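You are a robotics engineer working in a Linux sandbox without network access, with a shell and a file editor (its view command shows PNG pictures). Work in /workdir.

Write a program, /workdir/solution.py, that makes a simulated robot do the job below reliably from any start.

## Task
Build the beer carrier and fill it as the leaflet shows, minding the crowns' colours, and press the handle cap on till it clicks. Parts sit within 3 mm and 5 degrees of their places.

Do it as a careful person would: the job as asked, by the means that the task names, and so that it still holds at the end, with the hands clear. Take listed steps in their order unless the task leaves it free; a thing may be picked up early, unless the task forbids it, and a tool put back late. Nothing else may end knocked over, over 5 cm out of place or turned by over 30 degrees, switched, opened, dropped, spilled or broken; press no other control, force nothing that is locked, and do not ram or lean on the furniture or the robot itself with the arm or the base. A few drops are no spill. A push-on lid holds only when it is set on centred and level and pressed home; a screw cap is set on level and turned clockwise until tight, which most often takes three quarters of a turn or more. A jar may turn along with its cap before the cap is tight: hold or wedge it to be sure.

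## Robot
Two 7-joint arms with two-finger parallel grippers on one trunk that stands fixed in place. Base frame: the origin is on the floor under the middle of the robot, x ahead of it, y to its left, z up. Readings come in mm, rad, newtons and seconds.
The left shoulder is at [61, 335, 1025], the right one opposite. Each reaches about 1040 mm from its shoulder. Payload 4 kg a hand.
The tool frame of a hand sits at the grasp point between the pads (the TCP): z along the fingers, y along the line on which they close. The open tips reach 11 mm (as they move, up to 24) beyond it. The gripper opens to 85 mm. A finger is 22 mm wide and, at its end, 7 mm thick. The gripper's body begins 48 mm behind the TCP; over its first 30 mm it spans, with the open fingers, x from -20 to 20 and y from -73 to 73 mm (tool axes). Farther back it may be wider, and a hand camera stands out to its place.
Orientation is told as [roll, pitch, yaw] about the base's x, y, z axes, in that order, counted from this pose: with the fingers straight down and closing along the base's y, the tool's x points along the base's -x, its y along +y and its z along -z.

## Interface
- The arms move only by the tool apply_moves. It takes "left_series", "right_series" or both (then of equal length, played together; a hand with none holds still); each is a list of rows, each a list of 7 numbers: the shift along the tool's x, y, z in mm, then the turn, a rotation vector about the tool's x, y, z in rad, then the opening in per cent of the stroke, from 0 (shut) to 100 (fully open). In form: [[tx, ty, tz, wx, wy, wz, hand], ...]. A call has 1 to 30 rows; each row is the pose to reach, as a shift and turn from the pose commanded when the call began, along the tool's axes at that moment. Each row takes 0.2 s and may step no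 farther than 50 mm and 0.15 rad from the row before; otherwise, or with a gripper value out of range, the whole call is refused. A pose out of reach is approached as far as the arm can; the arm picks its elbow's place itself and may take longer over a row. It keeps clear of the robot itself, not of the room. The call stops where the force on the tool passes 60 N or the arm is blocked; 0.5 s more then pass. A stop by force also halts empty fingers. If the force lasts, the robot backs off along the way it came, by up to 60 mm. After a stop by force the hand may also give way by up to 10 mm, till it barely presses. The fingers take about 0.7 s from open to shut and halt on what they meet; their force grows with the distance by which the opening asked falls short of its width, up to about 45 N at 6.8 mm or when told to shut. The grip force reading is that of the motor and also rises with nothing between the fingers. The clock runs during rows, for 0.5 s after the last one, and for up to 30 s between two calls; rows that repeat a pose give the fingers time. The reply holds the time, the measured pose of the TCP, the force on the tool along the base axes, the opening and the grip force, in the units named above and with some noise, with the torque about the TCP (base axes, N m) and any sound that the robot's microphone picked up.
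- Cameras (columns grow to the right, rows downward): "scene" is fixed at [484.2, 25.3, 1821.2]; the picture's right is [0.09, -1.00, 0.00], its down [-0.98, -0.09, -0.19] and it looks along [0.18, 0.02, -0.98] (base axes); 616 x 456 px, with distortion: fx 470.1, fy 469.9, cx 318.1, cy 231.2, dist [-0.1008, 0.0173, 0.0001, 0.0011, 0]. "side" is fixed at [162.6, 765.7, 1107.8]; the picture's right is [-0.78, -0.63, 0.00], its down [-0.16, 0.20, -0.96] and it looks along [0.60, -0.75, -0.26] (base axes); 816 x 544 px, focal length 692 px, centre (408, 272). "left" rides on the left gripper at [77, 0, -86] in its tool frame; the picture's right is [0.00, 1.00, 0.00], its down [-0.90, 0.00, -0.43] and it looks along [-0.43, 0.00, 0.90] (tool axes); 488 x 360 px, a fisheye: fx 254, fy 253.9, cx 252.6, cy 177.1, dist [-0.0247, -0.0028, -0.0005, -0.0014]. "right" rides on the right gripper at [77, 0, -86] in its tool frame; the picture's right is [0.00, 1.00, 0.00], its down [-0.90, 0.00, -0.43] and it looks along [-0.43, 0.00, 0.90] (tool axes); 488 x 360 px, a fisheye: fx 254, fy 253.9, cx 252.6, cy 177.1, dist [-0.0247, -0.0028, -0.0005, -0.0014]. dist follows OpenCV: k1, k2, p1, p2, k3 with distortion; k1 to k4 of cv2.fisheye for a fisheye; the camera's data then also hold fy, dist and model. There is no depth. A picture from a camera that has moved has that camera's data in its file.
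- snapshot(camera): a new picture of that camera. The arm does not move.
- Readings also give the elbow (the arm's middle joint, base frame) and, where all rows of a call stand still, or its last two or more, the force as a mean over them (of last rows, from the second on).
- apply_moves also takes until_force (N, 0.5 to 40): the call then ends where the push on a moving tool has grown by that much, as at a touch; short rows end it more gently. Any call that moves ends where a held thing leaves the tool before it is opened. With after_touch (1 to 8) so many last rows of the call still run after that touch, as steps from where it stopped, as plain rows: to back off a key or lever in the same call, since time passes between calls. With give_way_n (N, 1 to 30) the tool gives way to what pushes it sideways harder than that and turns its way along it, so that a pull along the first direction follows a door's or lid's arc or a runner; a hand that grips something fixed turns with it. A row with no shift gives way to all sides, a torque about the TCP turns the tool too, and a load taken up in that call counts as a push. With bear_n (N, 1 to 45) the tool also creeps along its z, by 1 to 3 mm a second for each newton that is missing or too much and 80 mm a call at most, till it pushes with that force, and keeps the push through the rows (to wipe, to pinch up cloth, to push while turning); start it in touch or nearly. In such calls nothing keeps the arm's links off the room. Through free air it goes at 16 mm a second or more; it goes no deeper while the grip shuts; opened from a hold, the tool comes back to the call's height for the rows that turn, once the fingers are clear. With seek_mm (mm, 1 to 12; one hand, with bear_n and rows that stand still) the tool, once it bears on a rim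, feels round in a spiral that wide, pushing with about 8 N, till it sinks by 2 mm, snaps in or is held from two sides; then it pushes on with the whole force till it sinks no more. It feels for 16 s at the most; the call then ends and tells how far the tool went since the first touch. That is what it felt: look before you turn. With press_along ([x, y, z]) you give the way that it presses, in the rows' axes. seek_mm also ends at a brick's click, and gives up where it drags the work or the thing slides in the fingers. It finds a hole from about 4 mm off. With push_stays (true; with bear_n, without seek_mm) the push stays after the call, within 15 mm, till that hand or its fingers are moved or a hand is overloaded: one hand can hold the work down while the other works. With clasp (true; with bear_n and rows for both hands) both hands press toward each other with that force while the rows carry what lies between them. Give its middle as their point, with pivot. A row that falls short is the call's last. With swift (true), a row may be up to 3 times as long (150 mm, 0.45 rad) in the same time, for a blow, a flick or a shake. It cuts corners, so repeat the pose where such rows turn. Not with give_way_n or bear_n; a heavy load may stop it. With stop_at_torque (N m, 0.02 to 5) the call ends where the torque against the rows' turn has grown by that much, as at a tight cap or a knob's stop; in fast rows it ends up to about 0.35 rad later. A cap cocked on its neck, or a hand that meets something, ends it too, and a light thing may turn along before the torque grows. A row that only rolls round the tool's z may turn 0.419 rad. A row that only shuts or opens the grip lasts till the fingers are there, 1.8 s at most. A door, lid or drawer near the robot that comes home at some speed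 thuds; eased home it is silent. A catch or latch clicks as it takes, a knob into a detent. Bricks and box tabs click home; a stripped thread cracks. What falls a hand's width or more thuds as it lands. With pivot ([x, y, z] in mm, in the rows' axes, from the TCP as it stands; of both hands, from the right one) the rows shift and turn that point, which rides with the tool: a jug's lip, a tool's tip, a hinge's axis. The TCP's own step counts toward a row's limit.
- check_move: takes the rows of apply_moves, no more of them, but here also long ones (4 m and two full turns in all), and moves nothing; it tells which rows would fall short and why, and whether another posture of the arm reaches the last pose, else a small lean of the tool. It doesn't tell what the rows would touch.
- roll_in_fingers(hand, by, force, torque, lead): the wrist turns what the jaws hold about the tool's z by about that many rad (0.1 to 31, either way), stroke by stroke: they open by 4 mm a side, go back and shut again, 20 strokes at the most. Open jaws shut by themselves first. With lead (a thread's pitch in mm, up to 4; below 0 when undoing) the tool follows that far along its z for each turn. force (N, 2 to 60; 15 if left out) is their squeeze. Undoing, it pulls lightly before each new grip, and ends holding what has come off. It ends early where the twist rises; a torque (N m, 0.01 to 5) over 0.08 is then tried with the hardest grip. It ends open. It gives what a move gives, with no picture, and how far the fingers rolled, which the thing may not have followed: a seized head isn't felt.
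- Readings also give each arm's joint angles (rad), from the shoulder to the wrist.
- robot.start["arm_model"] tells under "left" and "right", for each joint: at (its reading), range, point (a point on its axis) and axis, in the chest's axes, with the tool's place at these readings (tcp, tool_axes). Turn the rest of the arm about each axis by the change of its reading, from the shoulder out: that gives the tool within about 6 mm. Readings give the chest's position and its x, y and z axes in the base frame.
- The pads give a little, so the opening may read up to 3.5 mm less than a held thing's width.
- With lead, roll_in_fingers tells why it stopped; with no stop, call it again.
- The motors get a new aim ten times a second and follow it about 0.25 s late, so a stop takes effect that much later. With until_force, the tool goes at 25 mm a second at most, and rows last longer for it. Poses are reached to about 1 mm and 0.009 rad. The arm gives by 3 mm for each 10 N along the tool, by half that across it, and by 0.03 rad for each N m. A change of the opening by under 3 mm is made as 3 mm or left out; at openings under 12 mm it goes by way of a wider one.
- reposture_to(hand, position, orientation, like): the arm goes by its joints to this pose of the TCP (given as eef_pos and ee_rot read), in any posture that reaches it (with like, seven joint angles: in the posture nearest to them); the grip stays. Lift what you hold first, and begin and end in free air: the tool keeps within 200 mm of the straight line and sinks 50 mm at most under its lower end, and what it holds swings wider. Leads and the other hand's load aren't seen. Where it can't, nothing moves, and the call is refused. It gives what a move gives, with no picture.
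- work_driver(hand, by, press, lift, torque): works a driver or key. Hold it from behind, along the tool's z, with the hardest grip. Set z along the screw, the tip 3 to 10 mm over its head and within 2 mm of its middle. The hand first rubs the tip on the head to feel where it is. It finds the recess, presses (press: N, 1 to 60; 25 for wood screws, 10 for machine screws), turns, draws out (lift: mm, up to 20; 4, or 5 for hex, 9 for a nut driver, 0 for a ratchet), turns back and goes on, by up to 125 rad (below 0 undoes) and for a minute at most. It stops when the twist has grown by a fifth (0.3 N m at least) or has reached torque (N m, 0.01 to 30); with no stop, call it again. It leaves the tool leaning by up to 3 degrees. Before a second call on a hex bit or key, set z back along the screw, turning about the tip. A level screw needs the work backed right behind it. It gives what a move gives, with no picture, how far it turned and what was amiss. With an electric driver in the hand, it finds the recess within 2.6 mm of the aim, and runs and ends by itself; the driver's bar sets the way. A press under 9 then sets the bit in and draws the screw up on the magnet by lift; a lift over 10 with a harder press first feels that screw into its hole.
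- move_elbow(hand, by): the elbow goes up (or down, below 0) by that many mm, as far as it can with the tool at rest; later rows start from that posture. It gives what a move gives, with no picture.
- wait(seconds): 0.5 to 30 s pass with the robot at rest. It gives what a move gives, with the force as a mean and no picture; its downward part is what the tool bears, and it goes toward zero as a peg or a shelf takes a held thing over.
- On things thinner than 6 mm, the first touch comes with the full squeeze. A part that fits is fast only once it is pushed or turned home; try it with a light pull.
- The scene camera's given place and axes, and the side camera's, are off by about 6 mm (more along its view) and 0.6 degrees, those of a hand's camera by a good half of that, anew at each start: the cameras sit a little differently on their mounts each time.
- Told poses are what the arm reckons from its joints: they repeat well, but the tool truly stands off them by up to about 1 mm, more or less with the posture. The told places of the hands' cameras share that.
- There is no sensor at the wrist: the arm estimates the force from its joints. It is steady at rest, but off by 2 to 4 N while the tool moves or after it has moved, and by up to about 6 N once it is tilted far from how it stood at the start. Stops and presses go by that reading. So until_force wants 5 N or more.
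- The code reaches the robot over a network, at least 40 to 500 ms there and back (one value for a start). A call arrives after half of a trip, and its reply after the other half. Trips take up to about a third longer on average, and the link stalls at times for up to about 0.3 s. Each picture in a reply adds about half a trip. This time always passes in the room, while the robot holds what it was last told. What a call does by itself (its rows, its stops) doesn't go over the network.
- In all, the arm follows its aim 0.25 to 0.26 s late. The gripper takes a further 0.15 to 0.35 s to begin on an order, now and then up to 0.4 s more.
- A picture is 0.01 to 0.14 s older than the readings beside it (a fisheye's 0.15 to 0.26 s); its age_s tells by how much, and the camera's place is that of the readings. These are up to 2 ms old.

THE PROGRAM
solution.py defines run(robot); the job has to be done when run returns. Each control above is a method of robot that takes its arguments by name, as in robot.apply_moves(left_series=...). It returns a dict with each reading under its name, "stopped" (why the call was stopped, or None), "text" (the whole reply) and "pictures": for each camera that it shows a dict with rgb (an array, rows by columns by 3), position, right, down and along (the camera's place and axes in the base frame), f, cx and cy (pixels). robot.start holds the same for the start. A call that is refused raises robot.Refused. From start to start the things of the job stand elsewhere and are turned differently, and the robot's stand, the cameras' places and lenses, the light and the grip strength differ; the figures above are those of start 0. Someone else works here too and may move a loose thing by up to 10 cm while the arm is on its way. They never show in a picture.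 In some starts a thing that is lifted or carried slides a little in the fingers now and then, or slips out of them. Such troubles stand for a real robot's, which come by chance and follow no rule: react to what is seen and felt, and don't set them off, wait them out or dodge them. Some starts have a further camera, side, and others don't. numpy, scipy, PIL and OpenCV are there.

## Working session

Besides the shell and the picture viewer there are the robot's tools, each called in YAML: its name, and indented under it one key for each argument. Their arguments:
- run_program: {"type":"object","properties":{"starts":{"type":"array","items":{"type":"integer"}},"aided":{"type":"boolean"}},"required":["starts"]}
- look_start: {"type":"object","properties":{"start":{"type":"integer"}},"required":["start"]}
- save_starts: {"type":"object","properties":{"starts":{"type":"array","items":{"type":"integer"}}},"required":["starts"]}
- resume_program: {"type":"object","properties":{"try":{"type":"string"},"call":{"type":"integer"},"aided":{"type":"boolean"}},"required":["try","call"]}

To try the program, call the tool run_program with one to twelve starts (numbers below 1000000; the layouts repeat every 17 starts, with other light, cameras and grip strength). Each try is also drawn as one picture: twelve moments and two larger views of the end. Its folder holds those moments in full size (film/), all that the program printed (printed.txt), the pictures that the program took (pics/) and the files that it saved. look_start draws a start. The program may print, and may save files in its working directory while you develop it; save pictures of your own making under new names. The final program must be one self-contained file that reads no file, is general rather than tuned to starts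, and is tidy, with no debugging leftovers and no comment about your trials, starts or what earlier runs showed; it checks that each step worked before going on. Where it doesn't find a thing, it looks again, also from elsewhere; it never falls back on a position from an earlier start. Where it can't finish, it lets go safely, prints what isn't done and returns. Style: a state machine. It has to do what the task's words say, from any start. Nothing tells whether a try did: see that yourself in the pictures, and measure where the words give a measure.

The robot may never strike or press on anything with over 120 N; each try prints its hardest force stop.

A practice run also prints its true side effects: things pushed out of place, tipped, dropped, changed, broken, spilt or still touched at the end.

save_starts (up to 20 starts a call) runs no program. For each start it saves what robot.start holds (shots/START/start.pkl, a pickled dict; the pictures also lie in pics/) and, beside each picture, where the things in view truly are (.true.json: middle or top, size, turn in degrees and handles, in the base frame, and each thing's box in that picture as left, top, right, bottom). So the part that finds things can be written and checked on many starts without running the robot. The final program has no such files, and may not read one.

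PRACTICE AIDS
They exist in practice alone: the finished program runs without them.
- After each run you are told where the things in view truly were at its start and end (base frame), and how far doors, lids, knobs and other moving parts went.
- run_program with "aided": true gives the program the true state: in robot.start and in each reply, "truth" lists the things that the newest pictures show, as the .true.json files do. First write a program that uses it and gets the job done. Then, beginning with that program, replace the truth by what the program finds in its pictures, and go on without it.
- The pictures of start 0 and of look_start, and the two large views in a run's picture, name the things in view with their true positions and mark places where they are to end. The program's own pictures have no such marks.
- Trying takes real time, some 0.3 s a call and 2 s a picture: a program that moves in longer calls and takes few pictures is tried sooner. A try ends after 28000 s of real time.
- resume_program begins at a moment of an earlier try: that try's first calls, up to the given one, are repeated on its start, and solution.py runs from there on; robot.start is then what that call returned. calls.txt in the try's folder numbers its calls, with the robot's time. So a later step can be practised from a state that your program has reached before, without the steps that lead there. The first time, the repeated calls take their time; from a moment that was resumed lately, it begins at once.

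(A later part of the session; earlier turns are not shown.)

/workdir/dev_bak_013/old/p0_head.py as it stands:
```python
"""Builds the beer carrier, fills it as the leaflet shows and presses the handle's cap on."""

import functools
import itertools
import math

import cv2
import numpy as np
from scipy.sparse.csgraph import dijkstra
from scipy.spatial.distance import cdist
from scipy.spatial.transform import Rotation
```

```bash
cd /workdir/dev; cat p7_scene.py p8_plans.py; cat lib.py
```

```text
# ----------------------------------------------------------------------------
# The scene: where the things are, as the hand cameras tell
# ----------------------------------------------------------------------------

SURE, PLAIN = 0.55, 0.92
REACHES = (3.0, 7.0, 16.0)

# How a part may have come to rest: on one of its sides, or leaning on something.
RESTING = [np.eye(4), turn("x", 90), turn("x", 180), turn("y", 90)]
LEANING = [turn("x", roll) for roll in (30, 60, 120, 150)] + [
    turn("y", pitch) @ turn("x", roll) for pitch in (-50, -25, 25, 50) for roll in (0, 90)]


class Memory:
    """Where some things and views were at a moment."""

    def __init__(self, things, views=()):
        self.things = [(thing, thing.pose, thing.seat) for thing in things]
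        self.views = [(view, view.pose) for view in views]

    def restore(self):
        for thing, place, seat in self.things:
            thing.pose, thing.seat = place, seat
        for view, place in self.views:
            view.pose = place


class Scene:
    """The kit on its rack and mat, and the carrier as it grows on its floor."""

    def __init__(self, rig):
        self.rig = rig
        self.table, self.leaflet = Thing("table", TABLE), Thing("leaflet", LEAFLET, shift(890, 20, TABLE_Z))
        self.floor, self.rack, self.mat = Part(FLOORS), Thing("rack", RACK), Thing("mat", MAT)
        boards = (PANELS, PANELS, RAILS, RAILS, LONG_DIVIDERS, CROSS_DIVIDERS, CROSS_DIVIDERS)
        self.parts = [Part(kind, self.rack, shift(0, y, TRAY_TOP), IN_HOLDER) for kind, y in zip(boards, RACK_ROWS)]
        self.parts += [Part(PEGS, self.mat, shift(PEG_COLUMN, y, TRAY_TOP), IN_HOLDER) for y in PEG_ROWS]
        self.parts += [Part(BOTTLES, self.mat, shift(x, y, TRAY_TOP), STANDING) for x in (20.5, 108.5) for y in (89.3, -0.8, -91)]
        self.parts += [Part(HANDLES, self.mat, upright((-129, 100.3, 29.5), -90), (2, 1, 1, 0.001, 0.005, 0.005)),
                       Part(CAPS, self.mat, shift(-69, -106, TRAY_TOP), STANDING)]
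        self.bases = [self.floor, self.rack, self.mat]
        self.things = self.bases + self.parts
        self.calibrated = False
        rig.things = [self.table, Thing("things not yet seen", Solid([block(550, 1250, -600, 640, 700, 1005)]))]

    @property
    def missing(self):
        return [part for part in self.parts if part.last_seen is not None]

    def match(self, views, things):
        return agreement(views, things, self.things)[0]

    def settle(self, views, bases, pinned=False):
        """Fit the bases with their riders to the nearest edges in the views, as the first view's arm reckons."""
        plays = [LEAD_PLAY] + [SECOND_PLAY] * len(views) if self.calibrated else [MOUNT_PLAY] * len(views)
        refine(views, list(dict.fromkeys(thing for base in bases for thing in base.family)), self.things,
               {} if pinned else dict(zip(views, plays)), FINE if self.calibrated else COARSE)
        for base in bases:
            base.seat = base.pose if base.anchor is None else inverse(base.anchor.pose) @ base.pose

    def fit(self, views, bases, reaches, trust=1.0):
        """Fit the first base, line the views up on it, and fit the other bases in them."""
        for view in views:
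            view.pose = view.mounted
        self.locate(views, bases[0], reaches, trust)
        for view in views if len(views) > 1 else ():
            self.register(view, views, bases[0])
        for base in bases[1:]:
            self.locate(views, base, reaches, trust, pinned=True)
        self.settle(views, bases)

    def locate(self, views, base, reaches, trust=1.0, pinned=False):
        """Fit the base where it is thought to be, or elsewhere if it fits so much better there as to outweigh the doubt."""
        expected = level(base.pose, shift(z=TABLE_Z)) if base in self.bases else base.pose
        hints, base.hints, outset = base.hints, [], Memory([], views)

        def trial(doubt, place):
            outset.restore()
            base.put(place)
            self.settle(views, [base], pinned)
            return support(views, base.family, self.things) - trust * doubt, Memory(base.family, views)

        trials = [trial(0, expected)]
        if self.match(views, base.family) < PLAIN:
            outset.restore()
            starts = [(expected, reach, min(reach, 13)) for reach in reaches] + [(hint, 4.5, 6) for hint in hints]
            trials += [trial(*guess) for guess in self.guesses(views, base, starts)]
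            max(trials, key=lambda each: each[0])[1].restore()

    def guesses(self, views, base, starts):
        """The likeliest poses with their doubts, sought from starts that are given by pose, reach and doubt."""
        lever = np.clip(0.6 * np.linalg.norm(base.solid.half), 30, 140)
        spans = (base.play >= np.repeat((1.0, 0.02), 3)) / np.repeat((1.0, lever), 3)
        found = []
        for start, reach, doubt in starts:
            base.put(start)
            for place in search(views, base, self.things, reach * spans, 2 if reach > 5 else 1):
                base.put(place)
                found.append((support(views, base.family, self.things) - doubt, doubt, place))
        return [guess[1:] for guess in sorted(found, key=lambda guess: -guess[0])[:3 if base.riders else 6]]

    def register(self, view, views, base):
        """The arms' told poses disagree a little: try shifting a view that does not see the base as the others do."""
        if self.match([view], base.family) < PLAIN:
            outset = Memory(base.family, views)
            trials = [(support(views, base.family, self.things) + 4, outset)]
            for place in search([view], base, self.things, (6, 6, 5, 0, 0, 0), 2):
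                outset.restore()
                if np.linalg.norm((place - base.pose)[:3, 3]) > 1.0:
                    view.pose = base.pose @ inverse(place) @ view.pose
                    self.settle(views, [base])
                    trials.append((support(views, base.family, self.things), Memory(base.family, views)))
            max(trials, key=lambda each: each[0])[1].restore()

    def follow(self, views, *bases, trust=1.0):
        """Bring the bases up to date from the views; raises Lost for one that these don't bear out."""
        before = Memory([thing for base in bases for thing in base.family])
        self.fit(views, bases, REACHES, trust)
        for base in bases:
            if self.match(views, base.family) < SURE:
                before.restore()
                raise Lost(base)

    def confirm(self, view, part):
        """Bring a part up to date, along with its tray; that counts as lost only if the part does not show either."""
        bases = [part.anchor, part] if part.anchor in self.bases else [part]
        before = Memory(bases[0].family)
        self.fit([view], bases, REACHES)
        if self.match([view], [part]) < SURE:
            lost = bases[0] if self.match([view], bases[0].family) < SURE else part
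            before.restore()
            raise Lost(lost)

    def find(self, view, base, stances, corners):
        """Search a rectangle of the table for a thing with its riders; tells whether it is there."""
        before, results = base.pose, []
        base.rest_on(None, before, LOOSE)
        for place in sweep(view, base, stances, corners, 6, 4):
            base.put(place)
            self.fit([view], [base], (7.0,))
            results.append((self.match([view], base.family), base.pose))
        share, place = max(results, key=lambda result: result[0])
        base.put(place if share > 0.65 else before)
        if share > 0.65:
            self.fit([view], [base], (2.0,))
        return share > 0.65

    def retrieve(self, views, part, corners):
        """Search a rectangle for a part that may lie anyhow, also on other things; tells whether it is there."""
        others = [thing for thing in self.things if thing is not part]
        bare, trials = [unexplained(view, others) for view in views], []
        about_centre = [shift(*part.solid.centre) @ turn(axis, 180) @ shift(*-part.solid.centre) for axis in "xy"]
        for tumbles, least in ((RESTING, 0.8), (LEANING, 0.6)):
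            rough = [part.last_seen] + sweep(bare[0], part, self.stances(part.solid, tumbles), corners, 5, 60)
            for place in distinct(part.solid, [polish(bare, part, place) for place in rough], 8):
                for flip in [np.eye(4)] + about_centre:
                    part.set_down(place @ flip, TUMBLED)
                    refine(views, [part], self.things, {}, COARSE)
                    if -5 < crowding(others + [self.table], placed(part.solid.skin, [part.pose])) < 8:
                        trials.append((support(bare, [part], self.things), self.match(views, [part]), part.pose))
            backing, share, place = max(trials, key=lambda trial: trial[0], default=(0, 0, None))
            if backing > 10 and share > least:
                part.set_down(place, TUMBLED)
                self.settle(views, [part] + self.bases)
                height = apply(part.pose, part.solid.skin[:, :3])[:, 2].min() - TABLE_Z
                part.set_down(shift(z=-height * (height < 3)) @ part.pose)
                part.last_seen = None
                return True
        part.set_down(OUT_OF_SIGHT)
        return False

    @staticmethod
    def stances(solid, tumbles):
        """Poses over the origin at which a tumbled solid may lie, on the table or above it."""
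        for tumble in tumbles:
            standing = solid.standing(tumble)
            radius = np.linalg.norm(apply(standing, solid.skin[:, :3])[:, :2], axis=1).max()
            for height, yaw in itertools.product((5, 35, 70, 100), np.linspace(0, 360, math.ceil(0.9 * radius), endpoint=False)):
                yield upright((0, 0, TABLE_Z + height), yaw) @ standing

    def calibrate(self, views, things):
        """Fit how the cameras sit on the hands along with the things, starting from the views as they lie."""
        refine(views, things, self.things, dict.fromkeys(views, ARM_PLAY), COARSE, [arm.mount for arm in self.rig.arms])

    def adopt(self, views):
        """Fit the cameras' mounts and all things for good, and expect the things as they are seen."""
        self.calibrated = True
        for tray in (self.rack, self.mat):
            self.locate(views, tray, (10.0,), pinned=True)
        self.calibrate(views, self.things)
        for thing in self.things:
            thing.seat = thing.pose if thing.anchor is None else level(inverse(thing.anchor.pose) @ thing.pose, thing.seat)

    def crown_colour(self, views, bottle):
        """Read from the top or the skirt of the crown, in the view where glare pales it least."""
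        top = np.c_[np.vstack([circle(8, corners=8), circle(3, corners=4)]), np.full(12, 170.5)]
        skirt = np.c_[circle(14.8, corners=24), np.full(24, 166.0)]
        colours = []
        for view, (points, normals) in itertools.product(views, ((top, UP), (skirt, unit(skirt * (1, 1, 0))))):
            points, eye = apply(bottle.pose, points), view.pose[:3, 3]
            pixels = view.project(points)
            seen = view.shows(pixels) & ((unit(eye - points) * (normals @ bottle.pose[:3, :3].T)).sum(1) > 0.4)
            seen &= ~np.any([thing.blocks(points, eye) for thing in view.hands + self.things], 0)
            if seen.sum() >= 4:
                colours.append(np.median(view.colours(pixels[None])[0][seen], 0))
        if not colours:
            return None
        red, green, blue = max(colours, key=lambda colour: colour[0] - colour[2])
        if red - blue < 60:
            return "black"
        return "yellow" if green - blue > 0.45 * (red - blue) else "red"


def level(place, like):
    """The pose at the height and slant of another."""
    return upright((*place[:2, 3], like[2, 3]), heading(place @ inverse(like))) @ pose(rotation=like[:3, :3])
# ----------------------------------------------------------------------------
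# Planning: which arm takes which part, and by which grip
# ----------------------------------------------------------------------------

Plan = collections.namedtuple("Plan", "cost arm part grip step margin")
Pick = collections.namedtuple("Pick", "cost arm part grip posture")
SPARE_SPOTS = ((140, 0), (140, -35), (140, 35), (130, -95), (130, 95))


def first(options):
    """The first of the options as a list, which is empty if there is none."""
    return list(itertools.islice(options, 1))


class Planner:
    """Plans for one step that keep a margin to all things."""

    def __init__(self, scene, step, parts, margin):
        self.scene, self.step, self.parts, self.margin = scene, step, parts, margin
        self.arms, self.picked = scene.rig.arms, {}

    @classmethod
    def best(cls, scene, step, parts):
        """The usual hand and the straight way come first, then the other hand and ways round; tight ways come last."""
        planners = [cls(scene, step, parts, margin) for margin in (2.5, 0.5, -1.0)]
        for planner in planners[:2]:
            if plan := planner.straight(step.hands) or step.kind is PEGS and planner.by_the_table():
                return plan
        for planner in planners:
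            if plan := planner.straight(planner.hands) or (
                    planner.by_the_other_hand() if step.kind in FLAT_KINDS else planner.by_the_table()):
                return plan
        raise NoWay(f"there is no way to fit the {step.name}")

    @property
    def hands(self):
        return self.step.hands if self.step.kind in (PEGS, HANDLES, CAPS) else BOTH

    def ways_to(self, arm, part, grips, beside=()):
        """The picks of a part that lies free, or that the other arm holds out in the posture given as beside."""
        return [Pick(grip.cost + cost, arm, part, grip, posture) for grip in grips for cost, _, posture in first(arm.options(
            part.ways(grip, bool(beside)), grip.width + part.kind.slack, [part], self.margin, beside))]

    def picks(self, hands):
        """The ways in which these hands can take one of the parts, or have it already; the best first."""
        for arm in self.arms:
            if arm.name in hands and arm.name not in self.picked:
                self.picked[arm.name] = [pick for part in self.parts for pick in self.picks_of(arm, part)]
        return sorted((pick for name in hands for pick in self.picked[name]), key=lambda pick: pick.cost)

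    def picks_of(self, arm, part):
        if arm.held is part:
            return [Pick(0, arm, part, Grip(0, inverse(part.seat), arm.width), arm.posture)]
        if arm.held and arm.held.kind is not part.kind:
            return []
        return self.ways_to(arm, part, part.grips, [arm.other.posture] if arm.other.held is part else [])

    def ways_on(self, pick, step):
        """Cost, index and posture of the best way from a pick to a step's seat, as a list of one or none."""
        return first(pick.arm.options(step.ways(self.scene.floor, inverse(pick.grip.tool)),
                                      pick.grip.width + step.kind.slack, [pick.part], self.margin, near=pick.posture))

    def cheapest(self, hands, step):
        plans = [Plan(pick.cost + cost, pick.arm, pick.part, pick.grip, step, self.margin)
                 for pick in self.picks(hands) for cost, _, _ in self.ways_on(pick, step)]
        return min(plans, key=lambda plan: plan.cost, default=None)

    def straight(self, hands):
        return self.cheapest(hands, self.step)

    def by_the_table(self, stances=(0, 90)):
        """Set the part down behind the carrier, upright or else lying, so that it can be taken as the step needs."""
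        scene, kind = self.scene, self.step.kind
        others = [thing for thing in scene.things + [scene.leaflet] if thing not in self.parts]
        for stance, yaw, (x, y) in itertools.product(stances, (90, 65, 115, 0, -90, 180), SPARE_SPOTS):
            stop = Step(f"{self.step.name}, set on the table", kind, BOTH,
                        upright((x, y, 0), yaw) @ kind.solid.standing(turn("x", stance)), shift(z=35))
            stand_in = Part(kind, None, scene.floor.pose @ stop.seat, astray=stance > 0)
            if crowding(others, placed(kind.solid.skin, [stand_in.pose])) > 12 and (plan := self.cheapest(BOTH, stop)):
                onward = Planner(scene, self.step, [stand_in], self.margin)
                if onward.straight(self.hands) or stance and onward.by_the_table((0,)):
                    return plan
        return None

    def by_the_other_hand(self):
        """Hold the part out above the carrier, so that the other hand can take it as the step needs."""
        floor, kind = self.scene.floor, self.step.kind
        meeting = apply(floor.pose, (40, 0, 275 + np.linalg.norm(kind.solid.half)))
        for grips in (kind.grips, kind.pinches) if self.picks(BOTH) else ():
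            serving = {arm: [grip for grip in grips if self.ways_on(Pick(0, arm, None, grip, None), self.step)] for arm in self.arms}
            for pick, tilt, azimuth, spin in itertools.product(self.picks(BOTH)[:16], (45, 70, 20), (60, 90, 30), (0, 90, -90, 180)):
                place = hand_pose((0, 0, 0), -azimuth * pick.arm.side, tilt) @ turn("z", spin) @ inverse(pick.grip.tool)
                stand_in = Part(kind, None, shift(*meeting - apply(place, kind.solid.centre)) @ place)
                offer, taker = Offer(self.step, inverse(floor.pose) @ stand_in.pose), pick.arm.other
                for cost, _, posture in self.ways_on(pick, offer):
                    if self.ways_to(taker, stand_in, serving[taker], [posture]):
                        return Plan(pick.cost + cost, pick.arm, pick.part, pick.grip, offer, self.margin)
        return None
import glob,os
_d=os.path.dirname(os.path.abspath(__file__))
for _f in sorted(glob.glob(_d+'/p[0-9]_*.py')):
    exec(compile(open(_f).read(),_f,'exec'))
import pickle,json
np.set_printoptions(precision=2,suppress=True,linewidth=170)
def toolpose(st,n): return pose(st[n+'_eef_pos'],Rotation.from_euler('xyz',st[n+'_ee_rot']).as_matrix()@TOOL_AT_REST)
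def logview(d,mounts=None):
    v=View(d['cam'],d,None if mounts is None else mounts.get(d['cam']))
    v.hands=[Thing(n,gripper_solid(round(d["state"][n+"_finger_gap"])),toolpose(d['state'],n)) for n in('left','right')]
    return v
def pngview(path,mounts=None):
    d=json.load(open(path[:-4]+'.json')); d['rgb']=cv2.imread(path)[...,::-1].copy()
    n=path[:-4].split('_')[-1]; v=View(d,None if mounts is None else mounts.get(n)); v.name=n
    if n in('left','right'):
        M=pose([77,0,-86],Rotation.from_matrix(np.array([[0,1,0],[-.9023,0,-.431],[-.431,0,.9023]]).T).as_matrix())
        v.hands=[Thing(n,gripper_solid(85,2.5),v.told@inverse(M))]
    return v
def draw(view,things,scenery,scale=2,width=.9,label=''):
    im=cv2.resize(np.clip(view.image,0,255).astype(np.uint8)[...,::-1],None,fx=scale,fy=scale,interpolation=cv2.INTER_CUBIC)
    for m in matches_of([view],things,scenery):
        m.read_profiles(4)
        miss,w=m.nearest(np.zeros(m.count),width)
        for p,ww,o in zip(m.pixels,w,m.outline):
            c=tuple(int(round(x*8)) for x in (p+.5)*scale-.5)
            cv2.circle(im,c,8,((255,0,0) if o else (255,255,0)) if ww>.25 else ((0,0,255) if o else (255,0,255)),-1,cv2.LINE_AA,3)
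    cv2.putText(im,label,(5,18),0,.6,(0,255,255),2)
    return im
def sheet(ims,out,cols):
    h=max(i.shape[0] for i in ims);w=max(i.shape[1] for i in ims)
    ims=[np.pad(i,((0,h-i.shape[0]),(0,w-i.shape[1]),(0,0))) for i in ims]
    while len(ims)%cols: ims.append(np.zeros_like(ims[0]))
    cv2.imwrite(out,np.vstack([np.hstack(ims[i:i+cols]) for i in range(0,len(ims),cols)]))
def show(t): 
    return f"{t[:3,3]} rpy {Rotation.from_matrix(t[:3,:3]).as_euler('xyz',degrees=True)}"
def ortho(view,T,xr,yr,ppm=5,grid=10,plane='xz',at=0):
    xs=np.arange(xr[0],xr[1],1/ppm); ys=np.arange(yr[1],yr[0],-1/ppm)
    X,Y=np.meshgrid(xs,ys); Z=X*0+at
    P=np.stack({'xz':[X,Z,Y],'xy':[X,Y,Z],'yz':[Z,X,Y]}[plane],-1)
    im=np.ascontiguousarray(np.clip(view.colours(view.project(apply(T,P))),0,255).astype(np.uint8)[...,::-1])
    if grid:
        for x in np.arange(np.ceil(xr[0]/grid)*grid,xr[1],grid):
            for y in np.arange(np.ceil(yr[0]/grid)*grid,yr[1],grid):
                c=(int(round((x-xr[0])*ppm)),int(round((yr[1]-y)*ppm)))
                cv2.circle(im,c,1,(255,255,0) if x*y else (0,0,255),-1)
            cv2.putText(im,str(int(x)),(int((x-xr[0])*ppm)-10,12),0,.35,(0,255,255),1)
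        for y in np.arange(np.ceil(yr[0]/grid)*grid,yr[1],grid): cv2.putText(im,str(int(y)),(0,int((yr[1]-y)*ppm)+4),0,.35,(0,255,255),1)
    return im
def why(arm,ways,gap=None,spare=(),margin=2.0,top=12):
    things=arm.obstacles(spare); hand=gripper_balls(round(arm.gap if gap is None else gap)); out=[]
    for i,(c,poses) in enumerate(ways):
        if not all(arm.kinematics.spans(t) for t in poses): out.append(f'{i}:span'); continue
        path=np.array([poses[0]]+stations(poses,12.)); b=placed(hand,path)
        r,n=min((t.clearance(b),t.name) for t in things)
        if r<margin: out.append(f'{i}:hand-{n} {r:.1f}'); continue
        qs=arm.kinematics.postures(poses[0])[0]; best=None
        for q in qs:
            p=arm.follow(q,path)
            if p is None: continue
            b=arm.balls(p,gap,path); r2,n2=min([(t.clearance(b),t.name) for t in things]+[(arm.apart(b,arm.other.posture),'other')])
            if best is None or r2>best[0]: best=(r2,n2)
        out.append(f'{i}:ik({len(qs)})' if best is None else f'{i}:OK {best[0]:.0f} {best[1]}' if best[0]>=margin else f'{i}:arm-{best[1]} {best[0]:.0f}')
    if len(out)>top: out=[o for o in out if 'OK' in o][:top]+[o for o in out if 'OK' not in o and 'span' not in o][:top]
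    return ' | '.join(out)
```

```bash
cd /workdir/dev; cat p0_head.py p5_arms.py
```

```text
"""Builds the beer carrier, fills it as the leaflet shows and presses the handle's cap on."""

import collections
import contextlib
import copy
import enum
import functools
import itertools
import math

import cv2
import numpy as np
from scipy.sparse.csgraph import dijkstra
from scipy.spatial.distance import cdist
from scipy.spatial.transform import Rotation
# ----------------------------------------------------------------------------
# Arms: kinematics, clearance and moves
# ----------------------------------------------------------------------------

class Trouble(Exception):
    """A step did not work as it should; it may be tried again."""


class Lost(Trouble):
    """A thing is not where it was."""

    def __init__(self, thing, how="is not where it was"):
        super().__init__(f"the {thing.name} {how}")
        self.thing = thing


class Slipped(Lost):
    """The thing in the hand has left it."""


class NoWay(Trouble):
    """An arm finds no clear way to where it is wanted."""


def euler_rotation(axis, angles):
    return Rotation.from_euler(axis, np.reshape(angles, (-1, 1))).as_matrix()


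class Kinematics:
    """The seven-joint arm; every method takes many postures or poses at once."""

    def __init__(self, start, hand):
        model, chest = start["arm_model"][hand], np.array(start["chest position"])
        self.home, self.limits = np.array(model["at"]), np.array(model["range"])
        self.points, self.axes = np.array(model["point"]) + chest, unit(np.array(model["axis"]))
        self.tool = pose(np.array(model["tcp"]) + chest,
                         Rotation.from_matrix(np.array(model["tool_axes"]).T).as_matrix())
        self.cross = np.cross(self.axes[:, None], np.eye(3)).transpose(0, 2, 1)
        tool, points, axes = (a[0] for a in self.forward(np.zeros((1, 7))))
        self.senses = np.sign(axes[:, 1] + axes[:, 2])
        self.shoulder, self.stretched = points[1], tool[:3, :3]
        self.upper, self.fore, self.hand = np.diff([points[1, 2], points[3, 2], points[5, 2], tool[2, 3]])

    def forward(self, postures):
        """Tool poses, and a point on each joint's axis with that axis."""
        count = len(postures)
        rotation, origin = np.tile(np.eye(3), (count, 1, 1)), np.zeros((count, 3))
        points, axes = np.empty((count, 7, 3)), np.empty((count, 7, 3))
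        for i in range(7):
            points[:, i], axes[:, i] = rotation @ self.points[i] + origin, rotation @ self.axes[i]
            angle = (postures[:, i] - self.home[i])[:, None, None]
            k = self.cross[i]
            rotation = rotation @ (np.eye(3) + np.sin(angle) * k + (1 - np.cos(angle)) * (k @ k))
            origin = points[:, i] - rotation @ self.points[i]
        tools = np.tile(np.eye(4), (count, 1, 1))
        tools[:, :3, :3], tools[:, :3, 3] = rotation @ self.tool[:3, :3], rotation @ self.tool[:3, 3] + origin
        return tools, points, axes

    def reach(self, postures, goal, rounds=3):
        """Move the joints as little as it takes to the goal, as the arm itself does; also tells success."""
        for done in range(rounds + 1):
            tools, points, axes = self.forward(postures)
            turns = Rotation.from_matrix(goal[:3, :3] @ tools[:, :3, :3].transpose(0, 2, 1)).as_rotvec()
            miss = np.c_[(goal[:3, 3] - tools[:, :3, 3]) / 300, turns]
            if done < rounds:
                slopes = np.concatenate([np.cross(axes, tools[:, None, :3, 3] - points) / 300, axes], 2)
                gram = slopes.transpose(0, 2, 1) @ slopes + 2e-4 * np.eye(6)
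                postures = postures + (slopes @ np.linalg.solve(gram, miss[..., None]))[..., 0]
        inside = ((postures > self.limits[:, 0] + 0.06) & (postures < self.limits[:, 1] - 0.06)).all(1)
        return postures, inside & (np.linalg.norm(miss, axis=1) < 0.004)

    def spans(self, goal):
        """Whether the wrist lies within the arm's span for this tool pose."""
        return 200 < np.linalg.norm(goal[:3, 3] - self.hand * goal[:3, 2] - self.shoulder) < self.upper + self.fore - 14

    def postures(self, goal):
        """Postures for a tool pose with the elbow on the upper side, the easiest first, and their strain."""
        if not self.spans(goal):
            return np.zeros((0, 7)), np.zeros(0)
        wrist = goal[:3, 3] - self.hand * goal[:3, 2]
        span = np.linalg.norm(wrist - self.shoulder)
        way = (wrist - self.shoulder) / span
        along = (span ** 2 + self.upper ** 2 - self.fore ** 2) / (2 * span)
        above = unit(UP - way[2] * way)
        swivel = np.radians([0, 15, -15, 30, -30, 45, -45, 65, -65])
        upper = along * way + math.sqrt(self.upper ** 2 - along ** 2) * (
            np.cos(swivel)[:, None] * above + np.sin(swivel)[:, None] * np.cross(way, above))
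        q = np.zeros((len(swivel), 7))
        ahead = np.where(upper @ (way * [1, 1, 0]) < 0, -1, 1)
        q[:, 0] = np.arctan2(ahead * upper[:, 1], ahead * upper[:, 0])
        q[:, 1] = ahead * np.arccos(upper[:, 2] / self.upper)
        frame = euler_rotation("z", q[:, 0]) @ euler_rotation("y", q[:, 1])
        fore = np.einsum("nij,ni->nj", frame, (span * way - upper) / self.fore)
        q[:, 2], q[:, 3] = np.arctan2(fore[:, 1], fore[:, 0]), np.arccos(np.clip(fore[:, 2], -1, 1))
        frame = frame @ euler_rotation("z", q[:, 2]) @ euler_rotation("y", q[:, 3])
        rest = frame.transpose(0, 2, 1) @ goal[:3, :3] @ self.stretched.T
        q[:, 4] = np.arctan2(rest[:, 1, 2], rest[:, 0, 2])
        q[:, 5] = np.arccos(np.clip(rest[:, 2, 2], -1, 1))
        q[:, 6] = np.arctan2(rest[:, 2, 1], -rest[:, 2, 0])
        q = np.vstack([q, q * [1, 1, 1, 1, 1, -1, 1] + [0, 0, 0, 0, np.pi, 0, np.pi]])
        q, reached = self.reach(wrap(q * self.senses, 2 * np.pi), goal)
        room = np.minimum(q - self.limits[:, 0], self.limits[:, 1] - q)
        strain = (np.tile(swivel, 2) ** 2 + 0.08 * q[:, 4] ** 2 + 0.3 * q[:, 2] ** 2
                  + 8 * (np.maximum(0.45 - room, 0) ** 2).sum(1)
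                  + 10 * (np.maximum([0.7, 0.4] - np.abs(q[:, [3, 5]]), 0) ** 2).sum(1))
        order = [i for i in np.argsort(strain) if reached[i]]
        return q[order], strain[order]


def between(a, b, share):
    return a @ nudge(offset(a, b) * share)


def stations(poses, step):
    """Poses along the straight ways through the given ones, without the first."""
    found = []
    for a, b in zip(poses, poses[1:]):
        way = offset(a, b)
        turn_step = np.clip(step / 150, 0.02, 0.12)
        count = max(1, math.ceil(np.linalg.norm(way[:3]) / step), math.ceil(np.linalg.norm(way[3:]) / turn_step))
        found += [a @ nudge(way * (i + 1) / count) for i in range(count)]
    return found


def placed(balls, poses):
    """The balls (rows of centre and radius) at each of the poses."""
    poses = np.asarray(poses)
    centres = balls[:, :3] @ poses[:, :3, :3].transpose(0, 2, 1) + poses[:, None, :3, 3]
    return np.c_[centres.reshape(-1, 3), np.tile(balls[:, 3], len(poses))]


def crowding(things, balls):
    """The least gap between things and balls (rows of centre and radius), told up to 30 mm."""
    return min([thing.clearance(balls) for thing in things] + [30.0])


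class Arm:
    """One arm of the rig with its hand, and what that holds."""

    def __init__(self, rig, name, side):
        self.rig, self.name, self.side = rig, name, side
        self.kinematics = Kinematics(rig.reading, name)
        self.opening = min(100.0, self.gap / 0.85)
        self.aim = self.tool
        self.hand = Thing(name + " hand", gripper_solid(round(self.gap)), self.tool)
        self.mount = Mount(View(rig.reading["pictures"][name]), self.tool)
        self.held, self.width = None, 0.0

    @property
    def tool(self):
        axes = Rotation.from_euler("xyz", self.rig.reading[self.name + "_ee_rot"]).as_matrix() @ TOOL_AT_REST
        return pose(self.rig.reading[self.name + "_eef_pos"], axes)

    @property
    def posture(self):
        return np.array(self.rig.reading[self.name + "_joint angles"], float)

    @property
    def gap(self):
        return self.rig.reading[self.name + "_finger_gap"]

    @property
    def force(self):
        return np.array(self.rig.reading[self.name + "_wrist_force"], float)

    @property
    def other(self):
        return self.rig.left if self is self.rig.right else self.rig.right

    # -- clearance --

    def balls(self, postures, gap=None, tools=None):
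        """Balls that cover the hand and the arm in each posture."""
        reckoned, joints, _ = self.kinematics.forward(postures)
        tools = reckoned if tools is None else tools
        balls = [placed(gripper_balls(round(self.gap if gap is None else gap)), tools)]
        shares = np.linspace(0, 1, 9)[:, None, None]
        for a, b in ((5, 3), (3, 1)):
            centres = joints[:, a] * (1 - shares) + joints[:, b] * shares
            radii = np.broadcast_to(np.where(shares == 0, 66.0, 56.0), centres.shape[:2] + (1,))
            balls.append(np.concatenate([centres, radii], 2).reshape(-1, 4))
        return np.vstack(balls)

    def obstacles(self, spare=()):
        carried = self.hand.family
        return [thing for thing in self.rig.things if thing not in carried and thing not in spare]

    def apart(self, balls, posture):
        """The least gap between the balls and the other arm in a posture, less a margin."""
        theirs = self.other.balls(posture[None])
        theirs = np.vstack([theirs[theirs[:, 3] > 12], placed(FINGER_HULL, self.other.kinematics.forward(posture[None])[0])])
        near = ((balls[:, :3] > theirs[:, :3].min(0) - 160) & (balls[:, :3] < theirs[:, :3].max(0) + 160)).all(1)
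        if not near.any():
            return 30.0
        return (cdist(balls[near, :3], theirs[:, :3]) - balls[near, 3:] - theirs[:, 3]).min() - 10

    def clearance(self, postures):
        """The least gap that the arm and its load leave in these postures, even if that slides down a little."""
        balls = self.balls(postures)
        if self.held is not None:
            tools = self.kinematics.forward(postures)[0] @ inverse(self.tool)
            load = placed(self.held.solid.skin, tools @ self.held.pose)
            balls = np.vstack([balls, load, load - (0, 0, 18, 0)])
        return min(crowding(self.obstacles(), balls), self.apart(balls, self.other.posture))

    def follow(self, posture, tools):
        """The postures that take the tool through the poses by small steps; None if it can't."""
        path = [posture[None]]
        for tool in tools[1:]:
            following, reached = self.kinematics.reach(path[-1], tool, 2)
            if not reached[0] or np.abs(following - path[-1]).max() > 0.3:
                return None
            path.append(following)
        return np.vstack(path)

    def options(self, ways, gap=None, spare=(), margin=2.0, beside=(), near=None):
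        """Yield cost, index and first posture of each way (a cost and poses to pass) that is clear, best first.

        The other arm counts only in the postures given as beside."""
        things, near = self.obstacles(spare), self.posture if near is None else near
        hand = gripper_balls(round(self.gap if gap is None else gap))
        ranked, paths = [], {}
        for index, (cost, poses) in enumerate(ways):
            if poses[0][2, 2] < 0.15 and all(self.kinematics.spans(t) for t in poses):
                paths[index] = np.array([poses[0]] + stations(poses, 12.0))
                room = crowding(things, placed(hand, paths[index]))
                if room >= margin:
                    cost += 1.5 / (room - margin + 1)
                    ranked += [(cost + strain + 0.25 * np.abs(posture - near).max(), index, posture)
                               for posture, strain in zip(*self.kinematics.postures(poses[0]))]
        for cost, index, posture in sorted(ranked, key=lambda entry: entry[0]):
            postures = self.follow(posture, paths[index])
            if postures is not None:
                balls = self.balls(postures, gap, paths[index])
                if crowding(things, balls) >= margin and all(self.apart(balls, other) >= margin for other in beside):
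                    yield cost, index, posture

    def route(self, goal, margin=12.0, wide=False):
        """Postures that lead to the goal posture by moves of the joints, or None."""
        ends = [self.posture, goal]
        levels = [min(margin, self.clearance(q[None]) - 1.5) for q in ends]
        if self.passable(*ends, *levels, margin):
            return goal[None]
        vias = itertools.chain(self.detours(*ends), self.scatter(*ends) if wide else ())
        nodes = np.array(ends + [q for q in vias if self.clearance(q[None]) > margin])
        places = self.kinematics.forward(nodes)[0][:, :3, 3]
        lengths = cdist(nodes, nodes, "chebyshev") + cdist(places, places) / 500 + 0.35
        lengths += (self.held is not None) * np.clip((TABLE_FRONT + 30 - places[:, 0]) / 60, 0, 1.5)
        lengths[0, 1] = np.inf
        checked = set()
        for _ in range(1200 if wide else 300):
            total, before = dijkstra(lengths, indices=0, return_predecessors=True)
            if not np.isfinite(total[1]):
                break
            chain = [1]
            while chain[0] != 0:
                chain.insert(0, before[chain[0]])
            for a, b in sorted(zip(chain, chain[1:]), key=min):
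                first, last = (levels[i] if i < 2 else margin for i in (a, b))
                if (a, b) not in checked and not self.passable(nodes[a], nodes[b], first, last, margin):
                    lengths[a, b] = np.inf
                    break
                checked.add((a, b))
            else:
                return nodes[chain[1:]]
        return None

    def scatter(self, first, last):
        """Postures strewn round the way between two others, with the hand slanted much as it is at the ends."""
        chance = np.random.default_rng(0)
        ends = self.kinematics.forward(np.array([first, last]))[0]
        for share in np.linspace(-0.3, 1.3, 90).clip(0, 1):
            like = first + share * (last - first)
            via = self.kinematics.forward(like[None])[0][0]
            lean = np.cross(via[:3, :3] @ between(*ends, share)[2, :3], UP)
            via[:3, :3] = Rotation.from_rotvec(lean + chance.normal(0, (0.06, 0.06, 0.25))).as_matrix() @ via[:3, :3]
            via[:3, 3] = between(*ends, share)[:3, 3] + chance.uniform((-200, -90, -60), (60, 90, 220)) * chance.uniform(0.3, 1.2)
            postures, strain = self.kinematics.postures(via)
            if len(postures):
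                yield postures[(np.abs(postures - like).sum(1) + 0.3 * strain).argmin()]

    def detours(self, first, last):
        """Postures above, behind and between two others."""
        ends = self.kinematics.forward(np.array([first, last]))[0]
        vias = []
        for like, end in zip((first, last), ends):
            vias += [(like, shift(x, 0, z) @ end) for x, z in (
                (0, 50), (0, 115), (-20, 165), (-60, 60), (-60, 190), (-150, 240), (-140, 10), (-130, -140))]
            vias += [(like, end @ shift(z=-70)), (like, shift(z=70) @ end @ shift(z=-120))]
        for share in (0.25, 0.5, 0.75):
            like = first + share * (last - first)
            middle = self.kinematics.forward(like[None])[0][0]
            middle[:3, 3] = between(*ends, share)[:3, 3]
            if self.held is not None:
                lean = np.cross(middle[:3, :3] @ between(*ends, share)[2, :3], UP)
                middle[:3, :3] = Rotation.from_rotvec(lean).as_matrix() @ middle[:3, :3]
            vias += [(like, shift(x, 0, z) @ middle) for x, z in ((0, 30), (-60, 120), (-150, 200), (-170, 0), (-150, -90))]
        for like, via in vias:
            postures, strain = self.kinematics.postures(via)
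            if len(postures):
                yield postures[(np.abs(postures - like).sum(1) + 0.3 * strain).argmin()]

    def passable(self, a, b, first, last, margin):
        """Whether the joints may go straight from a to b; near the ends smaller gaps will do."""
        coarse = self.kinematics.forward(a + np.linspace(0, 1, 9)[:, None] * (b - a))[0]
        places = coarse[:, :3, 3]
        straight = places[0] + np.linspace(0, 1, 9)[:, None] * (places[-1] - places[0])
        if np.linalg.norm(places - straight, axis=1).max() > 150 or places[:, 2].min() < straight[:, 2].min() - 35:
            return False
        if self.held is not None:
            ups = (coarse @ self.held.seat)[:, :3, :3].transpose(0, 2, 1) @ UP
            swing = np.arccos(np.clip(ups @ ups[[0, -1]].T, -1, 1))
            if swing.sum(1).max() > swing[0, 1] + 0.45:
                return False
        length = np.linalg.norm(np.diff(places, axis=0), axis=1).sum() + 120 * np.abs(b - a).max()
        shares = np.linspace(0, 1, int(length / 14) + 3)
        path = a + shares[:, None] * (b - a)
        zones = np.where(shares * length < 45, 0, np.where((1 - shares) * length < 45, 2, 1))
        return all(self.clearance(path[zones == zone]) >= least
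                   for zone, least in ((1, margin), (0, min(first, last)), (2, last)) if (zones == zone).any())

    # -- moves --

    def travel(self, ways, gap=None, spare=(), margin=2.0, thorough=True):
        """Go to the beginning of the best of the ways that is clear; returns its index."""
        options = list(itertools.islice(self.options(ways, gap, spare, margin, [self.other.posture]), 8))
        for wide in (False, True) if thorough else (False,):
            for _, index, posture in options[:4] if wide else options:
                chain = self.route(posture, wide=wide)
                if chain is not None:
                    goals = list(self.kinematics.forward(chain)[0][:-1]) + [ways[index][1][0]]
                    if all(self.swing(goal, like) for goal, like in zip(goals, chain)):
                        return index
        raise NoWay(f"the {self.name} arm finds no clear way")

    def swing(self, goal, like, halvings=3):
        """Go by the joints to a pose, in smaller parts if the robot refuses the whole; tells whether it went."""
        angles = Rotation.from_matrix(goal[:3, :3] @ TOOL_AT_REST).as_euler("xyz")
        try:
            self.rig.call("reposture_to", hand=self.name, position=goal[:3, 3].tolist(),
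                          orientation=angles.tolist(), like=like.tolist())
        except self.rig.robot.Refused:
            middle = (self.posture + like) / 2
            return (halvings > 0 and self.swing(self.kinematics.forward(middle[None])[0][0], middle, halvings - 1)
                    and self.swing(goal, like, halvings - 1))
        arrived = np.linalg.norm(self.tool[:3, 3] - goal[:3, 3]) < 4 and not self.rig.reading["stopped"]
        self.aim = goal if arrived else self.tool
        self.check_hold()
        if not arrived:
            self.line(shift(z=25) @ self.aim, step=5, until_force=20)
            raise Trouble(f"the {self.name} arm was stopped on its way")
        return True

    def rows(self, poses):
        return {self.name + "_series": [offset(self.aim, t).tolist() + [self.opening] for t in poses]}

    def line(self, *goals, step=20.0, **guard):
        """Move straight through the poses, by step mm a row; tells whether the move ran to its end."""
        ahead = stations([self.aim, *goals], step)
        while ahead:
            poses, ahead = ahead[:30], ahead[30:]
            stopped = self.rig.call("apply_moves", **self.rows(poses), **guard)["stopped"]
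            self.aim = self.got_to(poses) if stopped else poses[-1]
            self.check_hold()
            if stopped:
                return False
        return True

    def got_to(self, poses):
        """The pose commanded after a stop: on the way, as far along as the tool got."""
        way = np.array([self.aim] + stations([self.aim, *poses], 0.1))
        misses = np.linalg.norm(way[:, :3, 3] - self.tool[:3, 3], axis=1)
        best = (misses + 100 * np.linalg.norm(way[:, :3, :3] - self.tool[:3, :3], axis=(1, 2))).argmin()
        return way[best] if misses[best] < 4 else self.tool

    def open_to(self, gap):
        if abs(gap - 0.85 * self.opening) > 0.5 or abs(gap - self.gap) > 3:
            self.opening = min(100.0, gap / 0.85)
            self.rig.call("apply_moves", **self.rows([self.aim] * 2))

    def check_hold(self):
        if self.held is not None and self.gap < self.width - 4.0:
            thing, self.held = self.held, None
            raise Slipped(thing, f"slipped out of the {self.name} hand")


class Rig:
    """The robot, its newest readings and the things that are known to be round it."""

    def __init__(self, robot):
        self.robot, self.reading = robot, robot.start
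        self.arms = self.left, self.right = Arm(self, "left", 1), Arm(self, "right", -1)
        self.things = []
        self.at_rest, self.snaps = True, 0

    def call(self, control, **arguments):
        self.reading = getattr(self.robot, control)(**arguments)
        self.at_rest = control == "wait"
        self.snaps += any(line.startswith("heard") and ("snap" in line or "click" in line)
                          for line in self.reading["text"].splitlines())
        for arm in self.arms:
            arm.hand.solid = gripper_solid(round(arm.gap))
            arm.hand.move_to(arm.tool)
        return self.reading

    def together(self, goals):
        """Move both hands a short way at once."""
        rows = {}
        for arm, goal in goals.items():
            rows.update(arm.rows([between(arm.aim, goal, share) for share in (0.5, 1.0, 1.0)]))
        stopped = self.call("apply_moves", **rows)["stopped"]
        for arm, goal in goals.items():
            arm.aim = arm.tool if stopped else goal

    def rest(self):
        if not self.at_rest:
            self.call("wait", seconds=0.5)

    def view(self, arm):
        self.rest()
        picture = self.robot.snapshot(camera=arm.name)["pictures"][arm.name]
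        view = View(picture, arm.mount)
        view.hands = [Thing(each.hand.name, each.hand.solid, each.tool) for each in self.arms]
        return view
```

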